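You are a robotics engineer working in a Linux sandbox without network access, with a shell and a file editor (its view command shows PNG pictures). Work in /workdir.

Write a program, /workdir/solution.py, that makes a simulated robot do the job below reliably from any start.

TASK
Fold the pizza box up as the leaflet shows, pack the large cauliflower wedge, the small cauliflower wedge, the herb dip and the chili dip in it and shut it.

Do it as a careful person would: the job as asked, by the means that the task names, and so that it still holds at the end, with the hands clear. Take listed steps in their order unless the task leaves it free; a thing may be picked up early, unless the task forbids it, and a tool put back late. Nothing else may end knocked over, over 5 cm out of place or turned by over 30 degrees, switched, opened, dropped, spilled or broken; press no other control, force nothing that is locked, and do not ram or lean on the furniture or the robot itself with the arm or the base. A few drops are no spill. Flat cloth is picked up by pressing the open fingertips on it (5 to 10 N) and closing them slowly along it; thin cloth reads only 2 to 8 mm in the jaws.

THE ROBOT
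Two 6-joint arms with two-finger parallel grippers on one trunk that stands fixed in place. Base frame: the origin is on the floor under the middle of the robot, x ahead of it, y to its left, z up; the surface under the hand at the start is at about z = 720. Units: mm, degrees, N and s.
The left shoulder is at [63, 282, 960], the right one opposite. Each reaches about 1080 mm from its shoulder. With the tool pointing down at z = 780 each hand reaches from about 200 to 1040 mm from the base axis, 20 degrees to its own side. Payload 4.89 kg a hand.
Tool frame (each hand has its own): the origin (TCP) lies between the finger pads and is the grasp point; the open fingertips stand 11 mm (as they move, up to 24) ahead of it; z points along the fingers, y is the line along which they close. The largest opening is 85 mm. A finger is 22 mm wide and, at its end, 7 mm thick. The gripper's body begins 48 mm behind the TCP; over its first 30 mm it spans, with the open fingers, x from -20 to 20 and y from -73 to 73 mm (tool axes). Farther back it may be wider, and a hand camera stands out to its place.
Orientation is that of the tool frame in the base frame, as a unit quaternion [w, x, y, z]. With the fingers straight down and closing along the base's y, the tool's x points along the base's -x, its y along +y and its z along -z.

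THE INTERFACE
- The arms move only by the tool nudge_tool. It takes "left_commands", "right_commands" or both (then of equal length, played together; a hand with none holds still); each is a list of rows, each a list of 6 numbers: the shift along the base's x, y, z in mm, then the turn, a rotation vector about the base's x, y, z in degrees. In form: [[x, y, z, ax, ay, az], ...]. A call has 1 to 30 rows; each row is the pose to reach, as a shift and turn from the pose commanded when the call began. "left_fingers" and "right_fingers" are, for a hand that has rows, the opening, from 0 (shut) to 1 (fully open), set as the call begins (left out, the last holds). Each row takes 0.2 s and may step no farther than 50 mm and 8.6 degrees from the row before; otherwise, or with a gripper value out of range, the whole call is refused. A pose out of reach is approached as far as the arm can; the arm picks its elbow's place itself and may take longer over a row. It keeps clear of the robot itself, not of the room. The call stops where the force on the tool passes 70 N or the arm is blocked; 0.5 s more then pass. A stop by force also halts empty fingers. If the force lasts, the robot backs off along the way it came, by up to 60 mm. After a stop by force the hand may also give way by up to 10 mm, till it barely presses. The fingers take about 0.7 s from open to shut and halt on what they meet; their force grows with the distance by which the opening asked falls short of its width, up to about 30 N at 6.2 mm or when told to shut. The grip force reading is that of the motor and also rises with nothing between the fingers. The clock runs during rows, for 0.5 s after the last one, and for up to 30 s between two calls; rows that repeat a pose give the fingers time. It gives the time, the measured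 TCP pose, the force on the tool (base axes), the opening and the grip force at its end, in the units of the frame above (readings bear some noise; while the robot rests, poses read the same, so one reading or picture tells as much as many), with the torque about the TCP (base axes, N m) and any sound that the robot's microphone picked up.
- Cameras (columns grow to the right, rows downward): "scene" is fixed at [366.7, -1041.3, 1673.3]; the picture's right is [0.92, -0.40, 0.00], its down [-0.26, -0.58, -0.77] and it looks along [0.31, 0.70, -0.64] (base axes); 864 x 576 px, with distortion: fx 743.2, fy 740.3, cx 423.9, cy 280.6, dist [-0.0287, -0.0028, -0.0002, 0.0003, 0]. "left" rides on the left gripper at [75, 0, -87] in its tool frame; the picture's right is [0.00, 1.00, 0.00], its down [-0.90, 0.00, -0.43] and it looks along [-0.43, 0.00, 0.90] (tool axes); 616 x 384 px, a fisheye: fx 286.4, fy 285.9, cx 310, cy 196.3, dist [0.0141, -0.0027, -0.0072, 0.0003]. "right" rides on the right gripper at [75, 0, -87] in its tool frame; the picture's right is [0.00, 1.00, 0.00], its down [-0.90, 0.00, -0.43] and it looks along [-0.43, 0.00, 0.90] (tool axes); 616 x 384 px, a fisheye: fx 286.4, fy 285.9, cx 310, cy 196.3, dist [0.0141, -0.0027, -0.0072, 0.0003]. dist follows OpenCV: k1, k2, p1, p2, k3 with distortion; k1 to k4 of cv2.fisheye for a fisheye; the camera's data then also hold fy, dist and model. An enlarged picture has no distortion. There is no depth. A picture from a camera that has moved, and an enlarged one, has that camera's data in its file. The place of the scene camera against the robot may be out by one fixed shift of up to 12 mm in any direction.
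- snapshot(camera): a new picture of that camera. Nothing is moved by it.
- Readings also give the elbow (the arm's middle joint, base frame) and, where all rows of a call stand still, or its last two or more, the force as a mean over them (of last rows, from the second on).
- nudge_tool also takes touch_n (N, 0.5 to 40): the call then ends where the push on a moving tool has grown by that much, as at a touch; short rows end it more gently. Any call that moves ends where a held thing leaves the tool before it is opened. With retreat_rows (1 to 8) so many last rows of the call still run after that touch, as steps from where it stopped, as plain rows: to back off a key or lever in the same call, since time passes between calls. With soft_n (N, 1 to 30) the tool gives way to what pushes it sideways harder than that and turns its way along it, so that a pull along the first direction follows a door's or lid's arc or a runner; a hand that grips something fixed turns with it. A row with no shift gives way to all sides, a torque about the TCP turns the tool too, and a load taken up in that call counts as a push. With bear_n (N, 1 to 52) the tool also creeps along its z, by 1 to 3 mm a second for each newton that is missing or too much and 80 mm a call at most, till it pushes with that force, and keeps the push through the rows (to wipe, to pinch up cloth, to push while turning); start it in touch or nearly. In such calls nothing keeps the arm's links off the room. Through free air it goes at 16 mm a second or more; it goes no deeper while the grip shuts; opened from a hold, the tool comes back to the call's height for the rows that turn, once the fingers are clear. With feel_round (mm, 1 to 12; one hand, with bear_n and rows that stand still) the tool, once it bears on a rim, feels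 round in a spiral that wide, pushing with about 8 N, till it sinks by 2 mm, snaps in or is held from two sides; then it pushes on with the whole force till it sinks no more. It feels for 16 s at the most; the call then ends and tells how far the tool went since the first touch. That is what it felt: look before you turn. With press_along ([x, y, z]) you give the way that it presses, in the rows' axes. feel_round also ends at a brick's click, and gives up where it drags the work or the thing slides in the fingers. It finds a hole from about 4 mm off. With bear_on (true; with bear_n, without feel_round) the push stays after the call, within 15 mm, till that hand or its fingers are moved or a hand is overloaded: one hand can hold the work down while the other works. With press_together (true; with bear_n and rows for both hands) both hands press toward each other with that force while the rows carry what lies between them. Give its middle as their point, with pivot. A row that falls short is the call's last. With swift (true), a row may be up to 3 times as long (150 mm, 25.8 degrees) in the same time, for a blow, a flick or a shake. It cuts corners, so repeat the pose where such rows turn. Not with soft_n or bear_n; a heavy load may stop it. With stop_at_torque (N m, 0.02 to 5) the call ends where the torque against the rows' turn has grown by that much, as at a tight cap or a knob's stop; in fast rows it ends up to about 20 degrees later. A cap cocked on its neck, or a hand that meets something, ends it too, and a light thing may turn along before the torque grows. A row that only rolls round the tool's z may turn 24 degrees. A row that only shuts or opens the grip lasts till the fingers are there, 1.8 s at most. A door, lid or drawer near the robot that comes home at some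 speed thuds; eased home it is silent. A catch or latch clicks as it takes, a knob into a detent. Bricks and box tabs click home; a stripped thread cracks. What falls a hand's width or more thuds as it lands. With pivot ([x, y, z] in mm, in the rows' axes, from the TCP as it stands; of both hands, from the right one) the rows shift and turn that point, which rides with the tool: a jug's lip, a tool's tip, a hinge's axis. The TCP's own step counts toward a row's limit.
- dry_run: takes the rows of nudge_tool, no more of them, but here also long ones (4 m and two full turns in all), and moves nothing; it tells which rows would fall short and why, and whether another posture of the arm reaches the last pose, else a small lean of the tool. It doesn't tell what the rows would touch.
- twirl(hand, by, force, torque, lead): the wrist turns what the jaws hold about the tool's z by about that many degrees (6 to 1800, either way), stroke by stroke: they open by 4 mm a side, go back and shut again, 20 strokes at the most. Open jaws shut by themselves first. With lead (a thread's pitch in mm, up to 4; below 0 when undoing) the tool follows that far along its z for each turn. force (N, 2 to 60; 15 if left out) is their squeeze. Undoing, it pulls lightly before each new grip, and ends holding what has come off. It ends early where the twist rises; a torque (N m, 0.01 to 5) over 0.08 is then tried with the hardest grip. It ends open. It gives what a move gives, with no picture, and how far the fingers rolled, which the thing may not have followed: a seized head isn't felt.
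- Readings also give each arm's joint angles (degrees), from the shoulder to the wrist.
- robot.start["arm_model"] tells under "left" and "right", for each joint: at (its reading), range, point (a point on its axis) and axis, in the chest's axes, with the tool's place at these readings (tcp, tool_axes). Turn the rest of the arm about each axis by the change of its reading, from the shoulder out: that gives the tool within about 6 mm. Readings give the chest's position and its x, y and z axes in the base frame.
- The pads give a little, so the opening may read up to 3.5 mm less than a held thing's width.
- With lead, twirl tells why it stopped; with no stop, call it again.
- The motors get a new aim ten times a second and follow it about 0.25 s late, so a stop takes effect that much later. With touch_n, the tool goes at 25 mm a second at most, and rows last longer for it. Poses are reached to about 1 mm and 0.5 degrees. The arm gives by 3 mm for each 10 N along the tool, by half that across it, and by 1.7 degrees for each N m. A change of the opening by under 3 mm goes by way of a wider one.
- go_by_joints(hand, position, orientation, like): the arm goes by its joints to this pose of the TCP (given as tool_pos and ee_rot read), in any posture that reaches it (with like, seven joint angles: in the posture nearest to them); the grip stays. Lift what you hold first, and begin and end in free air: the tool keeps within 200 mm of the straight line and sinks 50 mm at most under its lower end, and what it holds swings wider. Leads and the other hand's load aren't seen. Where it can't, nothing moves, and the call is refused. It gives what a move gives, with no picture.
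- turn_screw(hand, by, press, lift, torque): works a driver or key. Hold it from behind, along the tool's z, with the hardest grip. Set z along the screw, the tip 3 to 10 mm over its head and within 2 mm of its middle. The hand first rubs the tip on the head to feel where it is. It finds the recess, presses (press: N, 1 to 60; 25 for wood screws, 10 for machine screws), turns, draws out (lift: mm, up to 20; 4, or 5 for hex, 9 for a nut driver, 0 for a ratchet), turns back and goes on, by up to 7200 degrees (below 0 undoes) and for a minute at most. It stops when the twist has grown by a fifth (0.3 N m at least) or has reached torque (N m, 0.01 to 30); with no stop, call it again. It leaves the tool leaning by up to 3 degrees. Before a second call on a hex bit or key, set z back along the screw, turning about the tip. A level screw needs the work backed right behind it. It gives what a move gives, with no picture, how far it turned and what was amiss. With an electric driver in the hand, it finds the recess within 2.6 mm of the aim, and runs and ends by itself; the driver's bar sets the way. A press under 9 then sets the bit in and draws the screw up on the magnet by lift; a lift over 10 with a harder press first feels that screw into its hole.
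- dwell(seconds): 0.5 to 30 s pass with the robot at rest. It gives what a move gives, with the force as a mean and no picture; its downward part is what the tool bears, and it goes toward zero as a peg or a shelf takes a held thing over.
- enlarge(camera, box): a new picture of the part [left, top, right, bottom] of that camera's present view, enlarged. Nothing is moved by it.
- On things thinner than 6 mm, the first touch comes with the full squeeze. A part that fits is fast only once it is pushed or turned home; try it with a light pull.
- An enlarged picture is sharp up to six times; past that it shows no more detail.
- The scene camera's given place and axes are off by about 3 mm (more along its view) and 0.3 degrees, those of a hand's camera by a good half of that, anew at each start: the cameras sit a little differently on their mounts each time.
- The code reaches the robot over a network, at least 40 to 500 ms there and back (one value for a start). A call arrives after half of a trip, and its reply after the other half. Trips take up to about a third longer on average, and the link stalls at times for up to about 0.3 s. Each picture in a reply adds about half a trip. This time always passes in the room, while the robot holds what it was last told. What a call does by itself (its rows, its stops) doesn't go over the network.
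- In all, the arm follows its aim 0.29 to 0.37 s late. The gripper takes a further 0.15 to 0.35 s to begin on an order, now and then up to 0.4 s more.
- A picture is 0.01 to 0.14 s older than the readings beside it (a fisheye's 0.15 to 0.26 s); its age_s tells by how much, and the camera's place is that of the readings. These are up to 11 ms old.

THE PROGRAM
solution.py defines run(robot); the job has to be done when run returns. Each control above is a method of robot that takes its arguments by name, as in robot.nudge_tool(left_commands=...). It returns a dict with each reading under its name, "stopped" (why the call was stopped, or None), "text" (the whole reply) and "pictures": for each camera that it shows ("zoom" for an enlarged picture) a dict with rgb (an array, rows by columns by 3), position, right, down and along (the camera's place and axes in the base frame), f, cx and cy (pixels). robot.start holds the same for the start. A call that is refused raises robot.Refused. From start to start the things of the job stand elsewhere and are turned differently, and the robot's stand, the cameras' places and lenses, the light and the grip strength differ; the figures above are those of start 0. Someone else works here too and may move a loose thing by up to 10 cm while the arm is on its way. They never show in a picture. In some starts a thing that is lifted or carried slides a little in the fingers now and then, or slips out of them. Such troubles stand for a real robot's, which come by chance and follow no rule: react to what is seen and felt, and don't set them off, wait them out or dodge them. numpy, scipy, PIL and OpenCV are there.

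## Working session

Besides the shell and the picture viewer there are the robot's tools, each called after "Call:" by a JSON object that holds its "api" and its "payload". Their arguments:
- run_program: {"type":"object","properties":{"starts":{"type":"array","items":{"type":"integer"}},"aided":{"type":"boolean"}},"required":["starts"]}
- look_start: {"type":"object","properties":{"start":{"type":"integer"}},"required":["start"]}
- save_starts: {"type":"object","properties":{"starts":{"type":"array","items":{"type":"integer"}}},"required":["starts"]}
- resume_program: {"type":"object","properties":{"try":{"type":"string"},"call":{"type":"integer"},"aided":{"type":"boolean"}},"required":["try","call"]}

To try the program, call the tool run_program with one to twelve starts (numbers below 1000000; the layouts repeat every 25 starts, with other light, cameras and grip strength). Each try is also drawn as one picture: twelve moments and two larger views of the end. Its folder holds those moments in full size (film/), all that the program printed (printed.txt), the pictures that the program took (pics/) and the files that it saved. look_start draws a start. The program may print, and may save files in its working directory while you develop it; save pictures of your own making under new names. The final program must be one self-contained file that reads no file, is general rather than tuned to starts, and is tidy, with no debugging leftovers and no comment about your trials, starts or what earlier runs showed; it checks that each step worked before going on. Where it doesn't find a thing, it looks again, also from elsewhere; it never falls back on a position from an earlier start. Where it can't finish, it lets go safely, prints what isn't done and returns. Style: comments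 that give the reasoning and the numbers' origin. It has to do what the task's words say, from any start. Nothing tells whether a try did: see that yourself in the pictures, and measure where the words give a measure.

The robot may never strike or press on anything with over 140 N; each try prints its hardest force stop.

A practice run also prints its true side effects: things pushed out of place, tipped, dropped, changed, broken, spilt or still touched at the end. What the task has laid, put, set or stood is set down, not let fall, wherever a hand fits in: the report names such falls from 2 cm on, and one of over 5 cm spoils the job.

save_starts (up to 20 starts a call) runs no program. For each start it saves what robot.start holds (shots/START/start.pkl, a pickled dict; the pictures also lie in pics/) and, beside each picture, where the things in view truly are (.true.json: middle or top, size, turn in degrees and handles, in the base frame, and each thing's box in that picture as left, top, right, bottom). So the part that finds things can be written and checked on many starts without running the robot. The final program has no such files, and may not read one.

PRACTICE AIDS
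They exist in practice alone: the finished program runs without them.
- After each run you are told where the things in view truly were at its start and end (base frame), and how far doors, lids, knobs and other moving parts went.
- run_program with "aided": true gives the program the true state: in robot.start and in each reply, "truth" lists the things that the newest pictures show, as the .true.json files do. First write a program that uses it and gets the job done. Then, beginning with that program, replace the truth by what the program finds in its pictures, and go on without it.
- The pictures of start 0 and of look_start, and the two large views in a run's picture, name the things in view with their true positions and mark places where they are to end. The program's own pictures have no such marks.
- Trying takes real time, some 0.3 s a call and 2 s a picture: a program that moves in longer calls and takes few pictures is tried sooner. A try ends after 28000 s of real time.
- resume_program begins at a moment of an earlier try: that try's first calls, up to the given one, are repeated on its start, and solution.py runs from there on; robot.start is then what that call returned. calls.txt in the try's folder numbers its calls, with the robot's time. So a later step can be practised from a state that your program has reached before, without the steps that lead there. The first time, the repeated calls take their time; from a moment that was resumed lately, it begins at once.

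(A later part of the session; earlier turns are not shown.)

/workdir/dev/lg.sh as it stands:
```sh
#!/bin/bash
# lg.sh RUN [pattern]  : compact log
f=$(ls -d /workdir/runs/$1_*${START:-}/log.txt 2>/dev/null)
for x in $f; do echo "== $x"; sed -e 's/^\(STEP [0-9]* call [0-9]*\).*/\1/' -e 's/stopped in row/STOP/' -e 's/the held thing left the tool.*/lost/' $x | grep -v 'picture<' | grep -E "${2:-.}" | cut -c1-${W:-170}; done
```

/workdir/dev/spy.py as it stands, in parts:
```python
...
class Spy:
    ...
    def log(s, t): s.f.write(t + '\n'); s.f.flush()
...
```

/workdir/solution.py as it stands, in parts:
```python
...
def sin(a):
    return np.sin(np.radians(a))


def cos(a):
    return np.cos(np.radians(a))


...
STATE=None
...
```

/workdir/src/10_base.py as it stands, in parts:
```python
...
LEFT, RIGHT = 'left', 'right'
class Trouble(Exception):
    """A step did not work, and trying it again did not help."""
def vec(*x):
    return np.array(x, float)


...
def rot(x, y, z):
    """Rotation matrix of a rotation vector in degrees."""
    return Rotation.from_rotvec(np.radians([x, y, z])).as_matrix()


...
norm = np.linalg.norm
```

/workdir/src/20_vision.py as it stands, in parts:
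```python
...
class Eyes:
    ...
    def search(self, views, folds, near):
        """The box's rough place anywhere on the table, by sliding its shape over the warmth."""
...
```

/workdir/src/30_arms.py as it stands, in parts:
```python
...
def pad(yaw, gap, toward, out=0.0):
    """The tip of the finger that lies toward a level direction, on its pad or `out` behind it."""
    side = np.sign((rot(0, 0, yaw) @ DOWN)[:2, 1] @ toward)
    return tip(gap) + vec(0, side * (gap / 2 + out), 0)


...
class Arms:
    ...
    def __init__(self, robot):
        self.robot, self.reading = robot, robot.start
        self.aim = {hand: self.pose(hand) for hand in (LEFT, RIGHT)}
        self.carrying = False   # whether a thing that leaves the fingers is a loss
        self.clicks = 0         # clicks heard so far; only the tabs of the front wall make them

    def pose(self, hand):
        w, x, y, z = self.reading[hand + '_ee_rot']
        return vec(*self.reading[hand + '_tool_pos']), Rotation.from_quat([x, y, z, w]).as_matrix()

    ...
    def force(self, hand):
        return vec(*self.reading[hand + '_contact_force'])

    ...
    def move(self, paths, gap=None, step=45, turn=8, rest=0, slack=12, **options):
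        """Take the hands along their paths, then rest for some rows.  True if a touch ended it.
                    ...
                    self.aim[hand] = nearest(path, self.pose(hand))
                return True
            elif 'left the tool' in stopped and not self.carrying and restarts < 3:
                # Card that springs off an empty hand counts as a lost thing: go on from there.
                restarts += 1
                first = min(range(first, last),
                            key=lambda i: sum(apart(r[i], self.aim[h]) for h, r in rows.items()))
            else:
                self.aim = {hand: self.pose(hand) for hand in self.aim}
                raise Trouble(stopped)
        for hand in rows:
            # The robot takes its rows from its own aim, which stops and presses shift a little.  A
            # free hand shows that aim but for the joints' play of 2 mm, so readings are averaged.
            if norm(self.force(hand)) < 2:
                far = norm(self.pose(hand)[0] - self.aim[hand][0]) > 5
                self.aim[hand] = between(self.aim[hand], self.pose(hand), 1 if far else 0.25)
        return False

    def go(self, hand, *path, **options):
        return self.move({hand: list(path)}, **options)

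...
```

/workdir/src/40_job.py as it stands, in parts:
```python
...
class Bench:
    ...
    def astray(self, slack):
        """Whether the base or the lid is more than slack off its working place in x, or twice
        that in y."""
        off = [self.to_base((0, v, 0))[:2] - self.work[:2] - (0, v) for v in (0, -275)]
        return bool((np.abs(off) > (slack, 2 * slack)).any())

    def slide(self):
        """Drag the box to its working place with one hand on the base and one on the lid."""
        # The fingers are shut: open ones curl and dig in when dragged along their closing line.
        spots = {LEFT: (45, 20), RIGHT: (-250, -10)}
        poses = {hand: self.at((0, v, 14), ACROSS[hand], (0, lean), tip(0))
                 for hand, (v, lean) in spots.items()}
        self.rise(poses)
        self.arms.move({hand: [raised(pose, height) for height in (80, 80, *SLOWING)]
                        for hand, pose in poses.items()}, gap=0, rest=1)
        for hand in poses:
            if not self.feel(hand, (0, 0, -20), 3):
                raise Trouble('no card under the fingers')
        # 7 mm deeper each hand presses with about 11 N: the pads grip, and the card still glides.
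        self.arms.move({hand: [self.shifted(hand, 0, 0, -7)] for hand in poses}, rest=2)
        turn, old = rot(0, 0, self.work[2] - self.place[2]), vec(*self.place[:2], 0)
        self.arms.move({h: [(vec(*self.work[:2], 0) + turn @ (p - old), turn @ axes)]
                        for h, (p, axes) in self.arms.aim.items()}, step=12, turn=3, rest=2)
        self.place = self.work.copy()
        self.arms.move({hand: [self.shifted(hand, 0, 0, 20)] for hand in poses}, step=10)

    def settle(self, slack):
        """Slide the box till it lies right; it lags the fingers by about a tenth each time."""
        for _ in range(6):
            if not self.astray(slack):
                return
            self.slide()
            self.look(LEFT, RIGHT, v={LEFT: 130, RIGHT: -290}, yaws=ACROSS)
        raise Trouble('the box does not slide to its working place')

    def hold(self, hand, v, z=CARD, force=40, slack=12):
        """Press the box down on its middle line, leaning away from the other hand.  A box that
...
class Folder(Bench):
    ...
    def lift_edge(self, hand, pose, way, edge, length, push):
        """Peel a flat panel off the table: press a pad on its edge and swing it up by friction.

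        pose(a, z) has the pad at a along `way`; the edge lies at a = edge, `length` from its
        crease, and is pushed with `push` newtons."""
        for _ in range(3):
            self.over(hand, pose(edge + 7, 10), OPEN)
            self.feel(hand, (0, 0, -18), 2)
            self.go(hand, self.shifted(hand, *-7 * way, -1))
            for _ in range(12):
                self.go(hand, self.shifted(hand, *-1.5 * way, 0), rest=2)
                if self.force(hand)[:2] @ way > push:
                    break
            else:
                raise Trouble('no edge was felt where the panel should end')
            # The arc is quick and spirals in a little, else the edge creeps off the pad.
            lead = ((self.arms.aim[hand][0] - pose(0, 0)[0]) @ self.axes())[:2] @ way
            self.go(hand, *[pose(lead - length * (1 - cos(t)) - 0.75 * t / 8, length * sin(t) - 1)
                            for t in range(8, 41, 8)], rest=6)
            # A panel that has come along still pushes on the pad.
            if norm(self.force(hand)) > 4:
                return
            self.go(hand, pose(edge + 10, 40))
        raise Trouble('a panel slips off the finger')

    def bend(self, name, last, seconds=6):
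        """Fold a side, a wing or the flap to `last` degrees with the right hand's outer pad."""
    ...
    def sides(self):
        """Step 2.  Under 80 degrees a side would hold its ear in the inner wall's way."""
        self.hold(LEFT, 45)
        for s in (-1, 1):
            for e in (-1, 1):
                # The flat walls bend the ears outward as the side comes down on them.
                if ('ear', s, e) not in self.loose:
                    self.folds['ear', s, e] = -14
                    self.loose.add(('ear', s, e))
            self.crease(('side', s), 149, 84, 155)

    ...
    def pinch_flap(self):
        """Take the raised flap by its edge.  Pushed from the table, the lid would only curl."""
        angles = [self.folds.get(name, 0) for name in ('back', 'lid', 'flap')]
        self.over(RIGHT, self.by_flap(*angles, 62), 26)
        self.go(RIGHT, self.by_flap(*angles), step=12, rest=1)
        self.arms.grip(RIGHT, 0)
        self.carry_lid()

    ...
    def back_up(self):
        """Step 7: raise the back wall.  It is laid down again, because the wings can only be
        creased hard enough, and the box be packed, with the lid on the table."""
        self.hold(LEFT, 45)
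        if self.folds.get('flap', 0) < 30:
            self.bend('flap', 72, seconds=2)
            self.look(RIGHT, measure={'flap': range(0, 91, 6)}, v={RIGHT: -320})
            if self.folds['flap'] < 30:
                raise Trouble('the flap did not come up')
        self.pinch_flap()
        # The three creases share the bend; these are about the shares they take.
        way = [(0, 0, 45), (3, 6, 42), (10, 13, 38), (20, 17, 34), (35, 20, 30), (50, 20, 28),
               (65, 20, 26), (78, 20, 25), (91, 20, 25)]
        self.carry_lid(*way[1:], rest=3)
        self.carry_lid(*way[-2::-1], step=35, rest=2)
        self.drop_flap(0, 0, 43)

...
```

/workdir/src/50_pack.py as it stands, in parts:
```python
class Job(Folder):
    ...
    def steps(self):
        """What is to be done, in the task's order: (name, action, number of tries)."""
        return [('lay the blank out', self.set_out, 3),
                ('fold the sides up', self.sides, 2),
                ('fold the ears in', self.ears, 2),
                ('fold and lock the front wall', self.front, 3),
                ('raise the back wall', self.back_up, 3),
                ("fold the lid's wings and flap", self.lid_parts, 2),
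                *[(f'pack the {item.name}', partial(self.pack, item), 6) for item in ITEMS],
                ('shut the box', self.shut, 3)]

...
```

```bash
cd /workdir; START=start51 W=200 dev/lg.sh 060 | sed -n '/STEP 4/,$p' | cut -c1-200 | head -40; echo; START=start36 W=180 dev/lg.sh 060 | sed -n '1,/STEP 1/p' | head -48 | cut -c1-180
```

```text
STEP 4 call 142
#143 366s hold<back_up R[54.7 -158.2 234.7] e[-0.3 1.8 -0.3] F[-0.8 0.1 -0.3] g85.3 
#144 370s over<hold<back_up L[-0.2 53.4 88.9] e[-0.2 -0.  0.9] F[0.7 0.2 -0.3] g55.2 
#145 376s feel<hold<back_up L[0.2 53.6 25.8] e[0.3 0.2 17.6] F[-0.1 0.1 1.2] g55.2 TOUCH
#146 378s bear<hold<back_up L[1.2 52.9 23.7] e[1.3 -0.5 -2.1] F[-7.1 -0.4 39.1] g60.1 
#147 380s look<hold<back_up R[54.8 -158.9 234.4] e[-0.2 1.1 -0.6] F[0.9 -0.4 -0.4] g85.3 
      TRUE box [708.0, -90.0, 721.0] -1 tilt 0 | RS=89.8
      SEEN  [707.8 -90.3  -0.7] [214 226] 
#149 384s over<lift_edge<bend R[-0. -375.4  23.2] e[-0.  0.2 -0.1] F[-1. -0.8 -0.1] g85.3 
#150 386s feel<lift_edge<bend R[-0. -375.1  13. ] e[-0.  0.5 7.8] F[0. 0. 1.5] g85.3 TOUCH
#151 387s lift_edge<bend<back_up R[-0.1 -368.9  12.7] e[-0.1 -0.3 0.7] F[-0.3 -4.3 1.9] g85.3 
#152 389s lift_edge<bend<back_up R[-0.1 -368.7  12.6] e[-0.1 -1.6 0.6] F[0.5 -8.1 1.4] g85.7 
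#153 390s lift_edge<bend<back_up R[ 1. -365.2  28.9] e[1. -12.6 -12.9] F[-0.  0.3 0.3] g85.1 STOP 5 (left hand): the force on the tool passed its limit at 70 N (the readings are from after the 
#154 393s grip<let_go R[-0.3 -366.  30.6] e[-1.3 -0.8 1.7] F[-0.2 0.4 -0.7] g85.1 
#155 395s let_go R[-0.7 -367.6 110.8] e[-1.7 0.7 0.8] F[0. -0.6 0.9] g85.1 
#156 397s unload<rise<let_go L[2.1 54.6 30.9] e[-1.2 -1.6 -2.6] F[-0.1 0.3 -0.3] g55.3 
#157 398s rise<let_go L[2.6 55.7 117.1] e[-0.4 -0.1 -2.9] F[0.3 0.9 0.4] g55.3 
#158 400s hold<back_up R[55.9 -159.6 235.7] e[0.9 0.4 0.7] F[-0.4 -0.  0. ] g85.1 
#159 403s over<hold<back_up L[-1. 52.9 86.2] e[-1. -0.5 -1.8] F[0.4 0.9 -0.5] g55.3 
#160 408s feel<hold<back_up L[0. 52.3 25.7] e[0.3 -0.9 18.1] F[0.5 -0.3 1.4] g55.3 TOUCH
#161 410s bear<hold<back_up L[1. 52.1 23.7] e[1.3 -1.1 -2. ] F[-6.6 -0.1 38.8] g60.3 
#162 412s look<hold<back_up R[55.6 -159.2 235.3] e[0.6 0.8 0.3] F[-0.1 0.1 1.1] g85.1 
      TRUE box [710.0, -87.0, 721.0] -1 tilt 0 | 
      SEEN  [709.6 -88.1  -0.7] [220 234] 
#164 417s over<lift_edge<bend R[ 0.9 -376.1  23.1] e[0.9 -0.5 -0.2] F[-0.  0.6 0.5] g85.1 
#165 419s feel<lift_edge<bend R[ 1.5 -375.6  13.1] e[1.3 0.1 7.9] F[0.2 -1.2 1.9] g85.1 TOUCH
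#166 420s lift_edge<bend<back_up R[ 1. -369.3  13.2] e[0.8 -0.6 1.1] F[0. -1.3 2.5] g85.1 
#167 421s lift_edge<bend<back_up R[ 1. -368.2  12.9] e[0.8 -1.  0.8] F[-0.9 -2.7 2.9] g85.1 
#168 423s lift_edge<bend<back_up R[ 0.9 -368.1  13. ] e[0.7 -2.4 0.9] F[1.3 -6.1 0.7] g85.5 
#169 424s lift_edge<bend<back_up R[ 1. -367.9  12.9] e[0.8 -3.7 0.8] F[-0.4 -10.7  0.1] g85.5 
#170 426s lift_edge<bend<back_up R[ 0.4 -365.  25.5] e[0.4 -15.3 -16.3] F[-0.4 -0.8 0.4] g85.2 STOP 4 (left hand): the force on the tool passed its limit at 70 N (the readings are from after the 
#171 428s grip<let_go R[-0. -366.4  26.1] e[-0.4 -1.4 0.6] F[0.3 -0.3 0.1] g85.2 
#172 430s let_go R[-0.2 -369.9 110.7] e[-0.6 -1.2 0.7] F[-0.5 0.2 0.3] g85.2 
#173 432s unload<rise<let_go L[0. 50.5 31.1] e[-1.3 -2.2 -2.3] F[0.3 0.2 -0.2] g55.6 
#174 433s rise<let_go L[0.9 51.3 118.9] e[-0.1 -0.9 -1.1] F[-0.3 0.5 -0.4] g55.6 
#175 436s hold<back_up R[53.2 -159.7 235.4] e[-1.8 0.3 0.4] F[-0.7 0.2 0. ] g85.2 
#176 438s over<hold<back_up L[-1.1 53.1 86.9] e[-1.1 -0.3 -1.1] F[0.7 0.9 0.3] g55.6 
#177 443s feel<hold<back_up L[-0.8 52.7 25.7] e[-0.5 -0.6 18. ] F[-0.6 -0.5 0.6] g55.6 TOUCH
#178 445s bear<hold<back_up L[0.7 52.3 23.6] e[1. -1. -2.1] F[-6.  1. 39.4] g60.6 
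#179 448s look<hold<back_up R[53.4 -160.  235.7] e[-1.6 0.  0.7] F[-0.5 0.6 0.2] g85.2 

== /workdir/runs/060_start36/log.txt
STEP 0 call 0
      SEEN  [818.3 -54.4 -11. ] [480 541] 
#1 3s over<find_edge<set_out L[-316.7 214.1  38.3] e[-0.1 0.6 -0.2] F[0.3 0.7 0.2] g0.0 
#2 5s find_edge<set_out L[-316.8 213.3  15.6] e[-0.2 -0.1 0.1] F[0. 0.5 0. ] g0.0 
#3 8s find_edge<set_out L[-287.4 219.2  14.8] e[-226.  -43.9  -0.7] F[-0.8 -0.5 0.3] g0.0 TOUCH
#4 8s find_edge<set_out L[-302.5 219.5  15.7] e[-0.1 0.3 0.2] F[-0.4 -0.7 0.5] g0.0 
#5 11s look<set_out R[-52.7 -160.9 234.7] e[0.7 -0.9 -0.3] F[0.4 -0.6 0.5] g85.0 
      TRUE box [819.0, -53.0, 721.0] -11 tilt 0 |  large c([825.0, 292.0, 734.0], -96.0, 0) small c([912.0, 280.0, 734.0], 84.0, 0) herb di([735.0, 342.0, 734.0], -96.0, 0) chili d
      SEEN  [818.1 -56.2 -11. ] [307 318] 
#7 13s rise<slide<settle L[-303.6 221.  120.1] e[-1. -0.  0.1] F[-0.4 0.2 0.4] g0.0 
#8 17s slide<settle<set_out L[0.3 53.1 36.3] e[0.3 0. 0.2] F[1.1 0.1 -0.2] g0.0 R[ 0. -253.9  37.6] e[0. 0.1 0.4] F[0.5 -0.2 -0.4] g0.0 
#9 19s feel<slide<settle L[0.5 52.9 29.1] e[0.4 -0.2 12.9] F[-0.2 -0.  1. ] g0.0 TOUCH
#10 21s feel<slide<settle R[ 0.2 -253.9  28.5] e[0.2 0.2 11.2] F[-0.4 0.  1.3] g0.0 TOUCH
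#11 22s slide<settle<set_out L[0.3 53. 28.8] e[0.3 -0.1 6.7] F[-3.3 -0. 11.9] g0.0 R[ 0.1 -253.8  28.1] e[0.1 0.2 6.6] F[-1.3 -1.6 13.1] g0.0 
#12 26s slide<settle<set_out L[-118.2  3.1  28.8] e[3.3 1.4 6.7] F[2.9 2.3 11.3] g0.0 R[-60.6 -298.6  27.9] e[2.3 1.1 6.4] F[4.2 2.3 13.3] g0.0 
#13 27s slide<settle<set_out L[0. 52.5 42. ] e[-0.1 -0.5 -0.1] F[-0.2 0.4 0.3] g0.0 R[-0.2 -254.2  40.9] e[-0.2 -0.1 -0.6] F[0.2 0. -0.6] g0.0 
#14 28s rise<look<settle L[0.3 52.4 120.1] e[0.2 -0.5 0.1] F[0. -0.6 0.8] g0.0 R[-0.7 -254.8 120.1] e[-0.7 -0.7 0.1] F[0.5 0.2 0.6] g0.0 
#15 30s look<settle<set_out L[-0.1 129.8 235.5] e[-0.1 -0.2 0.5] F[0.3 0.7 -0.2] g84.8 R[-0.3 -289.9 234.5] e[-0.3 0.1 -0.5] F[-0.8 0.2 0.1] g85.0 
      TRUE box [741.0, -72.0, 722.0] -6 tilt 0 | 
      TRUE box [741.0, -72.0, 722.0] -6 tilt 0 | 
      SEEN  [742.4 -73.4  -5.8] [497 515] 
#18 34s slide<settle<set_out L[0.6 52.7 35.9] e[0.6 -0.3 -0.2] F[0.2 -0.6 -0.2] g0.0 R[ 0.3 -253.2  37.1] e[0.3 0.9 -0.1] F[-0.1 -0.4 -0.3] g0.0 
#19 35s feel<slide<settle L[0.5 52.8 29.1] e[0.3 -0.1 13. ] F[-0.3 0.1 1.3] g0.0 TOUCH
#20 37s feel<slide<settle R[ 0.2 -253.3  28.3] e[0.1 0.6 11.1] F[0.5 0.3 2. ] g0.0 TOUCH
#21 38s slide<settle<set_out L[0.4 52.8 28.8] e[0.2 -0.2 6.7] F[-3.  1.3 12.5] g0.0 R[ 0.1 -253.2  27.8] e[-0.  0.7 6.5] F[-3.5 0.5 15. ] g0.0 
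#22 41s slide<settle<set_out L[-43.9 38.1 28.8] e[3.2 0.7 6.7] F[4.6 2.1 10.5] g0.0 R[-14.1 -266.6  28. ] e[2.1 1.3 6.7] F[2.8 3.2 11.8] g0.0 
#23 42s slide<settle<set_out L[0.1 52.6 41.8] e[-0. -0.4 -0.3] F[0.7 -0.2 0.3] g0.0 R[-0.2 -253.7  41.8] e[-0.3 0.2 0.5] F[0.  0.8 -0.9] g0.0 
#24 43s rise<look<settle L[0.5 52.1 120.5] e[0.4 -0.8 0.5] F[0.3 0.1 0.8] g0.0 R[ 0. -253.6 119.9] e[0.  0.2 -0.1] F[0.2 1.1 0. ] g0.0 
#25 45s look<settle<set_out L[-0.1 129.6 235.8] e[-0.1 -0.4 0.8] F[0.4 0. -0.2] g85.7 R[-0.8 -289.4 236.1] e[-0.8 0.6 1.1] F[-0.4 -0.4 0.1] g84.8 
      TRUE box [714.0, -81.0, 722.0] -3 tilt 0 | 
      TRUE box [714.0, -81.0, 722.0] -3 tilt 0 | 
      SEEN  [715.1 -81.8  -2.9] [476 487] 
#28 48s slide<settle<set_out L[-0.2 53.1 36.1] e[-0.2 0. -0. ] F[-0.1 -0.4 0.5] g0.0 R[ 0.3 -253.7  37.3] e[0.3 0.4 0.1] F[0. 1.4 0.1] g0.0 
#29 50s feel<slide<settle L[0.1 53.1 29.2] e[0.1 0. 13.1] F[0.7 -0.7 0.3] g0.0 TOUCH
#30 52s feel<slide<settle R[ 0.2 -253.8  28.3] e[0.2 0.2 11.1] F[0.6 -1.8 0.6] g0.0 TOUCH
#31 53s slide<settle<set_out L[-0. 53.2 28.9] e[0. 0.1 6.7] F[-2.8 0.5 13. ] g0.0 R[ 0.2 -253.8  27.8] e[0.2 0.2 6.5] F[-3.8 0.1 14.8] g0.0 
#32 55s slide<settle<set_out L[-15.2 51.  28.9] e[3.4 1.4 6.7] F[4.8 0. 10.4] g0.0 R[-1.6 -255.5  27.8] e[1.5 1.6 6.5] F[-0.2 5.1 14.4] g0.0 
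#33 56s slide<settle<set_out L[0.1 53.4 42.3] e[0.1 0.4 0.1] F[-0.4 0.3 -1. ] g0.0 R[ 0.1 -253.6  42. ] e[0. 0.4 0.7] F[0.  0.3 -0.1] g0.0 
#34 57s rise<look<settle L[-0.5 54.1 121. ] e[-0.5 1.  1. ] F[-0.6 0.3 0.7] g0.0 R[ 0.7 -254.4 119.5] e[0.6 -0.5 -0.5] F[0.2 -0.3 -0.2] g0.0 
#35 59s look<settle<set_out L[-0.2 129.7 235.3] e[-0.2 -0.3 0.3] F[0.3 0. 0.3] g85.3 R[-0.1 -290.3 235.2] e[-0.1 -0.3 0.2] F[0.1 -0.9 0.4] g84.7 
      TRUE box [708.0, -83.0, 722.0] -2 tilt 0 | 
      TRUE box [708.0, -83.0, 722.0] -2 tilt 0 | 
      SEEN  [709.5 -83.7  -2. ] [473 484] 
#38 63s slide<settle<set_out L[0.5 52.9 35.8] e[0.5 -0.1 -0.3] F[0.4 0.1 0.1] g0.0 R[ 0.4 -253.4  36.9] e[0.4 0.7 -0.3] F[-0.3 0.5 -0.1] g0.1 
#39 64s feel<slide<settle L[0.5 53. 29.2] e[0.4 -0. 13.2] F[-0.3 0.1 0.6] g0.0 TOUCH
#40 66s feel<slide<settle R[ 0.4 -253.3  28.2] e[0.3 0.6 11.1] F[-0.1 0.8 0.9] g0.1 TOUCH
#41 67s slide<settle<set_out L[0.4 53.1 28.9] e[0.3 0.1 6.7] F[-3.3 0.9 11.9] g0.0 R[ 0.4 -253.2  27.8] e[0.3 0.7 6.6] F[-2.9 0.2 14.9] g0.1 
```

```bash
cd /workdir && START=start36 W=180 dev/lg.sh 060 | sed -n '1,/STEP 1/p' | grep -E "SEEN" | cut -c1-60 | tr '\n' ' ' | sed 's/ \+/ /g'; echo; echo; for s in 31 32 33 34 35 50 51 52 53; do echo -n "$s: "; START=start$s W=180 dev/lg.sh 060 | sed -n '1,/STEP 1/p' | grep -E "SEEN" | cut -c12-32 | tr '\n' ' ' | sed 's/ \+/ /g'; grep -m1 'STEP 1 ' runs/060_start$s/log.txt | grep -o '"work": [^]]*'; done; echo; for s in 31 32 33 34 35 36 50 52 53; do START=start$s W=150 dev/lg.sh 060 | sed -n '/STEP 4/,/STEP 5/p' | grep -E "lift_edge<bend" | tail -2 | cut -c1-130; done; grep -n "^15[1-4]" runs/060_start51/calls.txt | cut -c1-700
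```

```text
 SEEN [818.3 -54.4 -11. ] [480 541] SEEN [818.1 -56.2 -11. ] [307 318] SEEN [742.4 -73.4 -5.8] [497 515] SEEN [715.1 -81.8 -2.9] [476 487] SEEN [709.5 -83.7 -2. ] [473 484] SEEN [708.1 -84.1 -1.9] [479 490] SEEN [707.7 -84.3 -1.8] [473 481] SEEN [707.8 -84.2 -1.8] [474 486] SEEN [706.2 -84.9 -1.9] [402 470] SEEN [707.2 -84.1 -1.5] [483 492] SEEN [706.6 -84.4 -1.4] [474 485] SEEN [706.2 -84.4 -1.4] [474 486] SEEN [705.3 -84.6 -1.3] [482 493] SEEN [705.4 -84.6 -1.3] [470 480] SEEN [704.9 -84.5 -1.2] [483 494] SEEN [703.1 -85.3 -1.3] [404 468] SEEN [704.9 -84.6 -1.2] [478 487] SEEN [703.1 -85.1 -1.3] [395 470] 

31:  [733.3 -91.2 -6.7] [735.3 -89.2 -6.9] [ 707.5 -113.3 -1. [ 702.7 -119. -0. [ 703. -119. -0. [ 701.3 -120.4 -0. "work": [699.0, -121.23684977987035, 0.0
32:  [797.8 -80.1 -15.4] [798.1 -79.8 -15.3] [ 726.2 -109.2 -1. [ 724. -108.1 -1. [ 724. -109.3 -1. [ 724.2 -108.5 -1. "work": [719.1, -110.12869437925535, 0.0
33:  [804.6 45.8 -15.8] [803.5 46.2 -15.8] [730.4 -63.9 -1.1] [721.3 -73.5 -0. ] [721.2 -73.6 -0. ] [719.2 -72.5 -0.1] "work": [719.1, -75.0, 0.0
34:  [786.4 -65.5 -0.1] [786.4 -65.5 -0.1] [718.3 -93.9 1.5] [703.2 -95.9 1. ] [701.6 -96.1 0.7] [700.7 -95.2 0.5] [701.1 -95.6 0.4] [699.2 -92.3 0.5] "work": [699.1, -95.49371257089675, 0.0
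35:  [734. -93. 10.2] [735.5 -92.8 10.3] [ 709.7 -121.4 4. [ 703.2 -122.6 2. [ 700.9 -123. 1. [ 699.4 -123.5 0. [ 699.3 -123.2 0. [ 697.1 -121.2 0. "work": [698.9, -122.96007276145487, 0.0
50:  [725.8 -61.8 -0.5] [724.6 -60.5 -0.7] [665.7 -87.9 1. ] [652.5 -91.2 0.7] [650.6 -91.9 0.4] [650.6 -91.8 0.4] [648.6 -91.9 0.1] "work": [649.1, -91.80961137949024, 0.0
51:  [734.2 -62. -5.4] [733.1 -62.9 -5.3] [712.6 -87.2 -1.4] [702.7 -91.2 -0.4] [702.6 -91.4 -0.5] [700.8 -89.3 -0.7] "work": [699.3, -92.04123606289265, 0.0
52:  [720.3 -72.8 0.3] [719.7 -70.7 0.7] [661. -92.8 2.3] [ 654.1 -105.7 1. [ 651.4 -103.4 0. [ 651.4 -104. 0. [ 649.5 -105.6 0. "work": [649.2, -102.83802403843998, 0.0
53:  [725.7 -91.2 -2.8] [725.4 -92.2 -2.8] [ 706.9 -115.8 -0. [ 701.1 -120.3 0. [ 701.1 -120.7 0. [ 698.6 -120.3 -0. "work": [699.2, -121.24703508797808, 0.0

#153 360s lift_edge<bend<back_up R[ 0.5 -368.9  12.7] e[0.4 -3.3 0.3] F[-0.3 -8.7 2.6] g85.2 
#154 363s lift_edge<bend<back_up R[ 0.6 -355.7  44.3] e[0.6 -4.6 2.5] F[-0.6 -13.  6.2] g85.4 
#155 381s lift_edge<bend<back_up R[-0.4 -369.  12.9] e[-0.2 -3.1 0.5] F[-0.7 -8.6 0. ] g85.2 
#156 384s lift_edge<bend<back_up R[-0.4 -355.3  45. ] e[-0.4 -4.  3.2] F[-0.2 -9.9 4.8] g85.5 
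#156 406s lift_edge<bend<back_up R[-0.5 -367.2  12.9] e[-0.3 -2.9 1. ] F[0.6 -9.6 1.8] g85.4 
#157 410s lift_edge<bend<back_up R[ 0.3 -354.2  42.9] e[0.3 -4.4 1.1] F[-1.3 -9.  2.5] g85.4 
#174 410s lift_edge<bend<back_up R[ 0.2 -368.  13. ] e[0.3 -3.9 1. ] F[-0.3 -12.7 -0.4] g85.6 
#175 413s lift_edge<bend<back_up R[ 0.6 -353.2  45.8] e[0.6 -3.7 4. ] F[0.2 -12.3  7. ] g85.6 
#171 433s lift_edge<bend<back_up R[ 0.7 -368.9  12.8] e[0.5 -3.2 0.7] F[-0.7 -8.5 1.2] g85.7 
#172 437s lift_edge<bend<back_up R[ 0.9 -355.7  44.3] e[0.9 -4.5 2.5] F[0.2 -11.9  6.3] g85.7 
#260 516s lift_edge<bend<back_up R[ 0.8 -368.4  12.9] e[0.6 -2.6 0.9] F[0.9 -9.2 0.4] g85.5 
#261 519s lift_edge<bend<back_up R[ 1.1 -354.5  44.6] e[1.1 -3.2 2.8] F[1.8 -10.9  6.5] g85.5 
#161 439s lift_edge<bend<back_up R[-0.4 -368.  12.7] e[-0.1 -2.6 0.7] F[0.3 -9.3 2.6] g85.5 
#162 442s lift_edge<bend<back_up R[-0.4 -355.2  43.2] e[-0.4 -4.3 1.4] F[-1.3 -11.9  6. ] g85.5 
#163 381s lift_edge<bend<back_up R[-0.6 -367.6  12.5] e[-0.6 -3.3 0.4] F[-1.2 -13.8  0.6] g85.4 
#164 384s lift_edge<bend<back_up R[ 0.5 -354.5  44. ] e[0.5 -4.7 2.2] F[-0.3 -13.6  6.3] g85.4 
#159 386s lift_edge<bend<back_up R[ 0.4 -368.1  12.8] e[0.4 -3.7 0.6] F[0.7 -9.2 2.9] g85.5 
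#160 389s lift_edge<bend<back_up R[ 0.3 -353.9  44.6] e[0.3 -4.  2.8] F[-1.4 -12.5  6.8] g85.5 
151:151 387.4 s nudge_tool
152:152 388.9 s nudge_tool
153:153 390.5 s nudge_tool
154:154 393.3 s nudge_tool
```

```bash
cd /workdir && ls runs/060_start51/film runs/060_start51/pics | tr '\n' ' '; START=start51 W=200 dev/lg.sh 060 | sed -n '/#179/,$p' | cut -c1-200 | head -20; grep -l "passed its limit" runs/*/log.txt runs/*/printed.txt | tr '\n' ' '
```

```text
runs/060_start51/film: 00_0s.png 01_24s.png 02_46s.png 03_70s.png 04_99s.png 05_124s.png 06_148s.png 07_192s.png 08_252s.png 09_317s.png 10_397s.png 11_469s.png  runs/060_start51/pics: 000_left.json 000_left.png 000_right.json 000_right.png 000_scene.json 000_scene.png 008_right.json 008_right.png 021_left.json 021_left.png 022_right.json 022_right.png 034_left.json 034_left.png 036_right.json 036_right.png 038_left.json 038_left.png 039_right.json 039_right.png 042_left.json 042_left.png 043_right.json 043_right.png 051_right.json 051_right.png 063_right.json 063_right.png 085_right.json 085_right.png 104_right.json 104_right.png 114_left.json 114_left.png 132_left.json 132_left.png 146_left.json 146_left.png 178_left.json 178_left.png 179_right.json 179_right.png 186_right.json 186_right.png 202_right.json 202_right.png 221_right.json 221_right.png #179 448s look<hold<back_up R[53.4 -160.  235.7] e[-1.6 0.  0.7] F[-0.5 0.6 0.2] g85.2 
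      TRUE box [711.0, -85.0, 721.0] -1 tilt 0 | 
      SEEN  [711.4 -85.1  -1. ] [224 237] 
#181 452s over<lift_edge<bend R[-0.6 -375.5  23.9] e[-0.6 0.2 0.6] F[1.1 0.6 -0.2] g85.2 
#182 454s feel<lift_edge<bend R[-1.2 -374.7  13.1] e[-1.  0.9 7.7] F[-0.4 0.8 0.2] g85.2 TOUCH
#183 455s lift_edge<bend<back_up R[-1.1 -368.7  13. ] e[-0.9 -0.1 0.9] F[0.1 -2.1 2.6] g85.2 
#184 456s lift_edge<bend<back_up R[-1. -368.5  12.9] e[-0.8 -1.4 0.8] F[-0.3 -5.8 1.1] g85.2 
#185 458s lift_edge<bend<back_up R[-1.1 -368.4  12.9] e[-0.9 -2.8 0.8] F[2.2 -7.5 0.3] g85.4 
#186 460s lift_edge<bend<back_up R[-1. -368.2  12.8] e[-0.8 -4.1 0.7] F[-0.7 -11.  -0.2] g85.4 
#187 461s lift_edge<bend<back_up R[ 0.6 -365.3  26.7] e[0.6 -15.7 -15.1] F[0. -0.3 1. ] g85.1 STOP 4 (left hand): the force on the tool passed its limit at 70 N (the readings are from after the 
#188 464s grip<let_go R[-0.2 -365.5  26.8] e[-0.8 -0.2 0.1] F[0.1 -1.2 -0.4] g85.1 
#189 466s let_go R[ 0.5 -370.1 110.4] e[0. -1.5 0.4] F[0.8 -0.6 0.9] g85.1 
#190 467s unload<rise<let_go L[0.2 51.4 30.3] e[-0.6 -0.8 -3.1] F[-0.1 0.1 -0.5] g55.0 
#191 469s rise<let_go L[0.4 50.1 118.2] e[-0.3 -1.9 -1.8] F[0.1 -0.2 -0.4] g55.0 
runs/050_start0/log.txt runs/050_start1/log.txt runs/060_start51/log.txt runs/020_start4/printed.txt runs/037_start4/printed.txt runs/039_start8/printed.txt runs/040_start8/printed.txt runs/043_start8/printed.txt runs/050_start0/printed.txt runs/050_start1/printed.txt runs/060_start51/printed.txt 
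```

View /workdir/runs/060_start51/film.png

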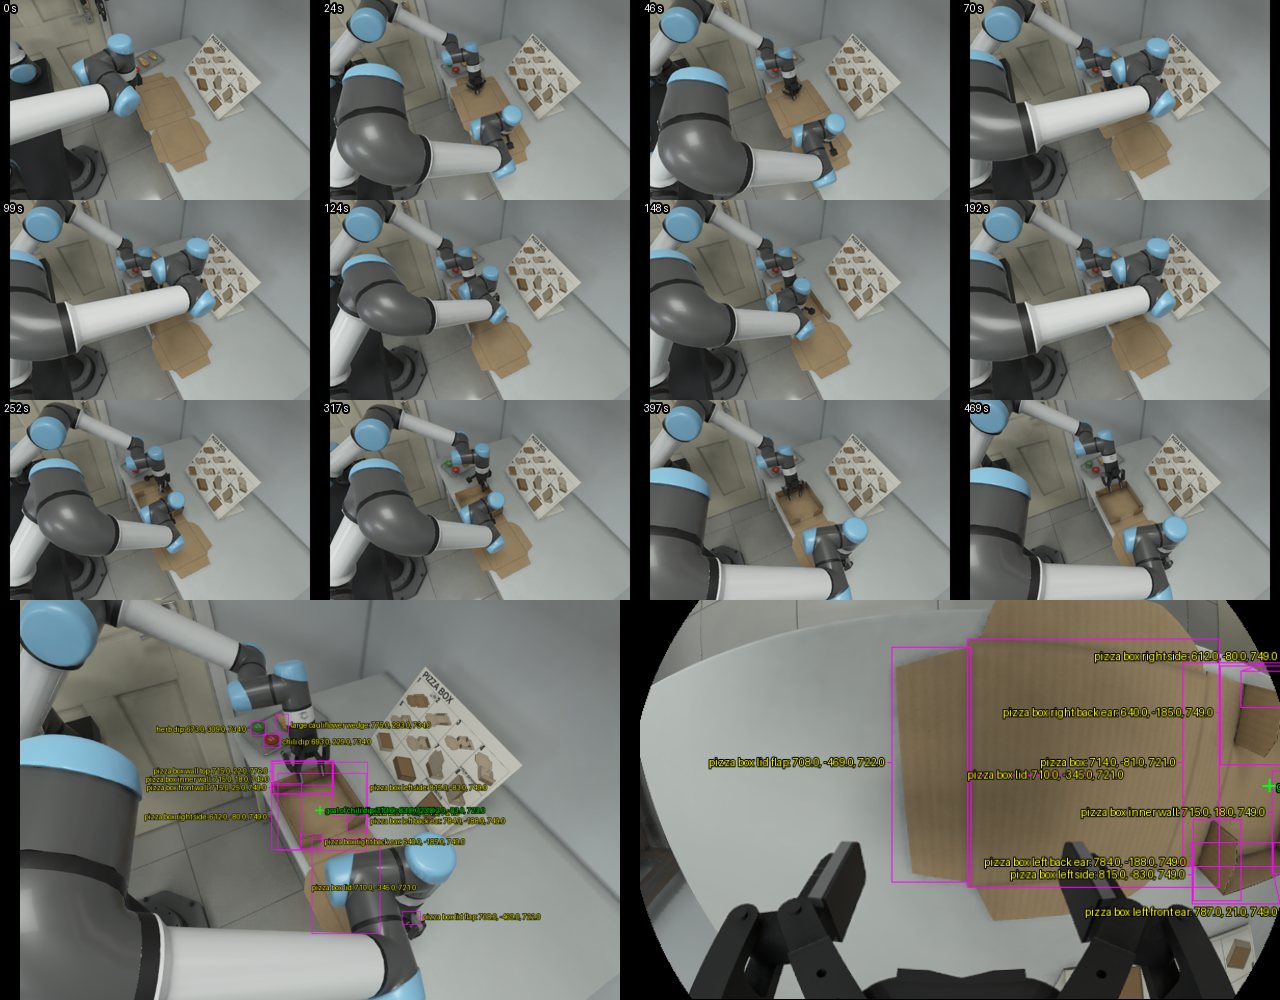

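```bash
cd /workdir && grep -B3 -h "passed its limit" runs/050_start0/log.txt runs/050_start1/log.txt | cut -c1-190; grep -h -B2 "passed its limit" runs/0{39,40,43}_start8/printed.txt | cut -c1-260 | head -12
cat > /tmp/probe.py <<'E'
import numpy as np
def run(robot):
    r = robot.start
    show = lambda r: print(r['t'], r['left_tool_pos'], r['left_contact_force'], r['left_finger_gap'], r['right_tool_pos'], r['right_contact_force'], r['stopped'], [(t['name'][10:], t['now']) for t in r.get('truth') or [] if 'now' in t and ('lid' in t['name'] or 'back wall' in t['name'])][:0])
    show(r); print(r['left_joint angles'], r['right_joint angles'])
    prev = np.zeros(2)
    for t in range(8, 41, 4):
        p = np.array([46 * (1 - np.cos(np.radians(t))) + 0.75 * t / 8, 46 * np.sin(np.radians(t))])
        d = p - prev; prev = p
        r = robot.nudge_tool(right_commands=[[0, d[0], d[1], 0, 0, 0]]); show(r)
        if r['stopped']: print(r['text'][:900]); break
    print('x')
E
cp /tmp/probe.py solution.py
```

```text
#10 23s feel<slide<settle R[ 0.7 -253.4  24.4] e[0.6 0. 10.9] F[0.4 -0.4 0.8] g55.2 TOUCH
#11 25s slide<settle<set_out L[0.9 50.9 24.9] e[1. -0.8 6.5] F[-1.1 -0.1 13.4] g56.0 R[ 1.6 -253.4  23.4] e[1.5 0. 6. ] F[-0.4 -0.8 14.9] g54.8 
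#12 27s slide<settle<set_out L[-10.1 48.5 25.7] e[67.1 25.6 7.3] F[1.5 1.2 1.2] g54.7 R[-9.6 -257.9  24.5] e[64.4 24.3 7.1] F[-0.6 1.3 -0.3] g59.0 stopped in row 3 (right hand): the held thi
#13 28s slide<settle<set_out L[-14.3 46.1 25.2] e[62.8 23.1 6.8] F[-0.1 0.2 5.5] g55.3 R[-10.6 -258.2  24.8] e[63.4 24.  7.4] F[1.5 1. 3.2] g54.1 stopped in row 3 (right hand): the force on 
--
#166 358s lift_edge<bend<back_up R[-1.2 -368.6  13.1] e[-1. -1.3 1. ] F[-0.4 -1.3 1.1] g85.3 
#167 360s lift_edge<bend<back_up R[-1. -368.3  13. ] e[-0.6 -2.2 0.6] F[-1.2 -4.5 1.2] g85.3 
#168 361s lift_edge<bend<back_up R[-1. -368.2  12.9] e[-0.6 -3.6 0.5] F[-1.4 -8.8 0.5] g85.3 
#169 363s lift_edge<bend<back_up R[ 2.1 -363.5  31.7] e[2.1 -13.4 -10.1] F[-0.5 -1.1 -0.4] g84.9 stopped in row 5 (left hand): the force on the tool passed its limit at 70 N (the readings ar
#181 t=348 up: box [1038.0, -712.0, 714.0] -179.0 tilt 35 | 
#183 t=349 back: box [1038.0, -713.0, 713.0] -179.0 tilt 36 | 
STOP stopped in row 11 (right hand): the force on the tool passed its limit at 70 N (the readings are from after the stop); the commanded pose is now the measured one
--
#129 t=303 locked: box [707.0, -32.0, 722.0] 178.0 tilt 0 | 
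#138 t=319 : box [707.0, -32.0, 721.0] 178.0 tilt 0 | 
STOP stopped in row 15 (right hand): the force on the tool passed its limit at 70 N (the readings are from after the stop); the commanded pose is now the measured one
--
    right at [   0.4 -222.2  189. ] err [ 0.4 -5.1  3.7] 1.5deg F [ -0.8 -11.   10.3] gap 85.3  
#25 t=525 62: box [711.0, -32.0, 721.0] 178.0 tilt 0 | BW=58.3 LBE=87.6 Ld=-13.2 LF=90.7
STOP stopped in row 6 (right hand): the force on the tool passed its limit at 76 N (the readings are from after the stop); the commanded pose is now the measured one
```

Call:
{"api": "resume_program", "payload": {"try": "060_start51", "call": 152, "aided": true}}

```text
start 51: the program ran to its end; ended at 399 s after 9 calls; force stops 0; side effects: pizza box is still touched; pizza box flap is still touched; picture: runs/061_start51/film.png
truly, at the start (base frame, mm): pizza box middle [736.0, -64.0, 721.0], turned 175.0 degrees; large cauliflower wedge middle [775.0, 293.0, 734.0], turned -76.0 degrees; pizza box inside top [736.0, -66.0, 723.0], turned 175.0 degrees; small cauliflower wedge middle [861.0, 312.0, 734.0], turned 104.0 degrees; herb dip middle [673.0, 309.0, 734.0], turned -76.0 degrees; chili dip middle [693.0, 229.0, 734.0], turned -76.0 degrees; door lever middle [489.0, 622.0, 1021.0], turned to -0.0 degrees (shut 0.0, open 40.0); pizza box right back ear middle [596.0, -184.0, 721.0], turned to 0.0 degrees (shut 90.0, open 0.0); pizza box right side middle [608.0, -52.0, 721.0], turned to -0.0 degrees (shut 90.0, open 0.0); pizza box right lid wing middle [594.0, -319.0, 721.0], turned to 0.0 degrees (shut 90.0, open 0.0); pizza box back wall middle [724.0, -198.0, 721.0], turned to -0.0 degrees (shut 90.0, open 0.0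); pizza box lid middle [712.0, -326.0, 721.0], turned to 0.0 degrees (shut 90.0, open 0.0); pizza box right front ear middle [620.0, 80.0, 721.0], turned to -0.0 degrees (shut 90.0, open 0.0); pizza box front wall middle [749.0, 70.0, 721.0], turned to -0.0 degrees (shut 90.0, open 0.0); small sheet pan middle [770.0, 291.0, 725.0], turned -76.0 degrees; pizza box left back ear middle [853.0, -208.0, 721.0], turned to 0.0 degrees (shut 90.0, open 0.0)
truly, at the end (base frame, mm): pizza box middle [709.0, -89.0, 721.0], turned 179.0 degrees; large cauliflower wedge middle [775.0, 293.0, 734.0], turned -76.0 degrees; pizza box inside top [709.0, -91.0, 723.0], turned 179.0 degrees; small cauliflower wedge middle [861.0, 312.0, 734.0], turned 104.0 degrees; herb dip middle [673.0, 309.0, 734.0], turned -76.0 degrees; chili dip middle [693.0, 229.0, 734.0], turned -76.0 degrees; pizza box lid flap middle [705.0, -471.0, 737.0], turned to 42.8 degrees (shut 90.0, open 0.0); pizza box inner wall middle [710.0, 11.0, 749.0], turned to 84.5 degrees (shut 90.0, open 0.0); pizza box front wall middle [710.0, 18.0, 749.0], turned to 89.5 degrees (shut 90.0, open 0.0); pizza box wall top middle [710.0, 14.0, 776.0], turned to 94.8 degrees (shut 90.0, open 0.0); pizza box left front ear middle [782.0, 14.0, 749.0], turned to 89.6 degrees (shut 90.0, open 0.0); pizza box right front ear middle [637.0, 15.0, 749.0], turned to 89.6 degrees (shut 90.0, open 0.0); pizza box lid middle [706.0, -352.0, 721.0], turned to -0.0 degrees (shut 90.0, open 0.0); pizza box left side middle [810.0, -90.0, 749.0], turned to 89.8 degrees (shut 90.0, open 0.0); pizza box right side middle [607.0, -88.0, 749.0], turned to 89.8 degrees (shut 90.0, open 0.0); pizza box right lid wing middle [587.0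, -355.0, 722.0], turned to 0.1 degrees (shut 90.0, open 0.0)
truly, parts that move: door lever turns from 0 (shut) to 40 (open) degrees: -0 at the start, -0 to -0 on the way, -0 at the end; pizza box right back ear turns from 90 (shut) to 0 (open) degrees: 0 at the start, -28.8 to 147.5 on the way, 86.6 at the end; pizza box right side turns from 90 (shut) to 0 (open) degrees: -0 at the start, -0 to 147.2 on the way, 89.8 at the end; pizza box right lid wing turns from 90 (shut) to 0 (open) degrees: 0 at the start, 0 to 0.2 on the way, 0.1 at the end; pizza box back wall turns from 90 (shut) to 0 (open) degrees: -0 at the start, -1.6 to 0.4 on the way, 0 at the end; pizza box lid turns from 90 (shut) to 0 (open) degrees: 0 at the start, -0.2 to 2.4 on the way, -0 at the end; pizza box right front ear turns from 90 (shut) to 0 (open) degrees: -0 at the start, -28.9 to 145.3 on the way, 89.6 at the end; pizza box front wall turns from 90 (shut) to 0 (open) degrees: -0 at the start, -0.1 to 90.5 on the way, 89.5 at the end
388.9 [709.9, -37.2, 743.7] [-6.4, 1.2, 38.8] 60.5 [703.5, -459.2, 732.7] [-0.3, -9.5, 3.1] None []
[18.0, 53.5, 0.0, 78.9, 140.3, 65.8, -71.0] [-16.4, 41.7, 0.0, 98.9, 139.9, 87.7, -15.7]
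390.0 [709.9, -37.2, 743.7] [-5.2, 0.6, 38.9] 60.8 [703.2, -458.9, 737.5] [-0.1, -11.6, -1.0] None []
391.1 [709.9, -37.1, 743.7] [-5.9, 1.3, 39.0] 60.8 [703.3, -458.8, 741.9] [1.8, -12.5, -0.1] None []
392.1 [709.9, -37.1, 743.7] [-5.8, 0.7, 39.0] 60.8 [703.3, -458.3, 745.4] [0.1, -15.3, 0.3] None []
393.2 [710.0, -36.8, 743.7] [-4.6, 2.1, 38.9] 60.8 [702.9, -457.7, 748.2] [-0.1, -13.9, 0.6] None []
394.3 [710.2, -36.3, 743.5] [-5.4, 2.7, 39.0] 60.8 [703.4, -455.9, 751.3] [0.5, -18.8, 1.6] None []
395.4 [710.2, -36.2, 743.5] [-5.6, 3.4, 39.6] 60.8 [703.6, -452.0, 754.8] [-0.5, -11.3, 1.8] None []
396.6 [710.1, -36.2, 743.5] [-5.2, 3.7, 38.4] 60.8 [703.8, -449.9, 758.2] [-1.1, -12.3, 2.8] None []
397.6 [710.1, -36.2, 743.5] [-6.0, 3.3, 38.4] 60.8 [703.8, -448.0, 760.9] [-0.3, -9.9, 3.3] None []
398.7 [710.1, -36.2, 743.5] [-5.5, 3.5, 39.3] 60.8 [703.8, -445.3, 764.0] [0.9, -10.9, 4.3] None []
x
```

```bash
cd /workdir; python3 - <<'E'
import re,glob
for f in sorted(glob.glob('runs/060_*/log.txt')):
    L=open(f).read().split('\n'); out=[]; box=None; pend=None
    for i,l in enumerate(L):
        m=re.search(r'TRUE box \[([\d.-]+), ([\d.-]+)',l)
        if m:
            b=(float(m[1]),float(m[2]))
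            if pend: out.append(f"{pend} d({b[0]-box[0]:.0f},{b[1]-box[1]:.0f})"); pend=None
            box=b
        if ' lift_edge<' in l and ' lift_edge<' not in L[i+1]:
            F=lambda s:[float(x) for x in re.search(r'F\[([^]]*)\]',s)[1].split()]
            a,b=F(L[i-1]),F(l); pend=f"{max(abs(a[0]),abs(a[1])):.0f}>{max(abs(b[0]),abs(b[1])):.0f}"
    print(f[9:16],' | '.join(out))
E
```

```text
start31 13>10 d(-1,0) | 8>12 d(1,-1) | 9>13 d(1,0) | 15>11 d(1,0)
start32 15>12 d(-1,-1) | 8>12 d(0,0) | 9>10 d(1,1) | 13>12 d(1,0)
start33 13>13 d(-2,-1) | 6>13 d(1,0) | 10>9 d(1,2) | 12>12 d(1,0)
start34 13>9 d(0,0) | 7>11 d(1,0) | 13>12 d(1,1) | 15>12 d(1,0)
start35 13>11 d(-1,-1) | 10>12 d(1,0) | 8>12 d(1,1) | 15>13 d(1,0)
start36 14>11 d(-2,-1) | 9>13 d(0,0) | 9>11 d(0,1) | 13>12 d(1,-1)
start50 13>11 d(-1,-1) | 6>13 d(1,0) | 9>12 d(1,1) | 14>12 d(1,-1)
start51 12>11 d(-1,-1) | 6>14 d(1,-1) | 8>0 d(2,3) | 11>1 d(1,2)
start52 13>11 d(-2,0) | 8>12 d(0,-1) | 14>14 d(1,1) | 13>11 d(1,-1)
start53 13>12 d(-1,-1) | 8>12 d(1,-1) | 9>12 d(1,1) | 16>13 d(1,-1)
```

```bash
cd /workdir && cat > dev/ed.py <<'E'
def edit(p, pairs):
    s=open('/workdir/src/'+p).read()
    for a,b in pairs:
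        assert s.count(a)==1,(p,a,s.count(a))
        s=s.replace(a,b)
    open('/workdir/src/'+p,'w').write(s)
E
python3 - <<'E'
import sys; sys.path.insert(0,'dev')
from ed import edit
edit('40_job.py',[
("""        turn, old = rot(0, 0, self.work[2] - self.place[2]), vec(*self.place[:2], 0)
        self.arms.move({h: [(vec(*self.work[:2], 0) + turn @ (p - old), turn @ axes)]
                        for h, (p, axes) in self.arms.aim.items()}, step=12, turn=3, rest=2)
""","""        turn, paths = rot(0, 0, self.work[2] - self.place[2]), {}
        for hand, (position, axes) in self.arms.aim.items():
            way = vec(*self.work[:2], 0) + turn @ (position - (*self.place[:2], 0)) - position
            # The card lags by the arm's give of 4 mm and by about a tenth of the way.
            paths[hand] = [(position + way * (1.08 + 4 / max(4, norm(way))), turn @ axes)]
        self.arms.move(paths, step=12, turn=3, rest=2)
"""),
("""        \"\"\"Slide the box till it lies right; it lags the fingers by about a tenth each time.\"\"\"
""","""        \"\"\"Slide the box till it lies right.  On a rough table the fingers slip on it, and then
        12 mm will do, which the near panels' overhang and the arms' reach still allow.\"\"\"
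"""),
("""        raise Trouble('the box does not slide to its working place')
""","""        if self.astray(12):
            raise Trouble('the box does not slide to its working place')
"""),
("""            self.go(hand, *[pose(lead - length * (1 - cos(t)) - 0.75 * t / 8, length * sin(t) - 1)
                            for t in range(8, 41, 8)], rest=6)
            # A panel that has come along still pushes on the pad.
            if norm(self.force(hand)) > 4:
                return
""","""            arc = [pose(lead - length * (1 - cos(t)) - 0.75 * t / 8, length * sin(t) - 1)
                   for t in range(8, 41, 8)]
            # A box that skids jolts the holding hand, so after a jolt the arc is taken slower.
            step, self.arms.jolted = 3 if self.arms.jolted else 9, False
            self.go(hand, *arc, step=step, rest=6)
            # A panel that has come along still pushes on the pad.
            if norm(self.force(hand)) > 4:
                return
"""),
("""        self.hold(LEFT, 45)
        if self.folds.get('flap', 0) < 30:
            self.bend('flap', 72, seconds=2)
""","""        if self.folds.get('flap', 0) < 30:
            # The flap is raised just enough to be a handle, with the lid kept from rising too.
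            self.hold(LEFT, -196)
            self.bend('flap', 72, seconds=2)
"""),
("""                raise Trouble('the flap did not come up')
        self.pinch_flap()
""","""                raise Trouble('the flap did not come up')
        self.hold(LEFT, 45)
        self.pinch_flap()
"""),
])
edit('30_arms.py',[
("""        self.clicks = 0  ""","""        self.jolted = False     # whether a move has been stopped by force
        self.clicks = 0  """),
("""                self.aim = {hand: self.pose(hand) for hand in self.aim}
""","""                self.aim, self.jolted = {hand: self.pose(hand) for hand in self.aim}, True
"""),
])
edit('50_pack.py',[
("self.sides, 2)","self.sides, 3)"),("self.ears, 2)","self.ears, 3)"),("self.back_up, 3)","self.back_up, 4)"),("self.lid_parts, 2)","self.lid_parts, 3)"),
])
E
cat > dev/hook.py <<'E'
def HOOK(job, spy):
    lift = job.lift_edge
    def l(*a):
        job.arms.jolted = STATE is None
        lift(*a)
    job.lift_edge = l
E
python3 dev/build.py res 060_start51 4 5
```

```text
060_start51 call 142
```

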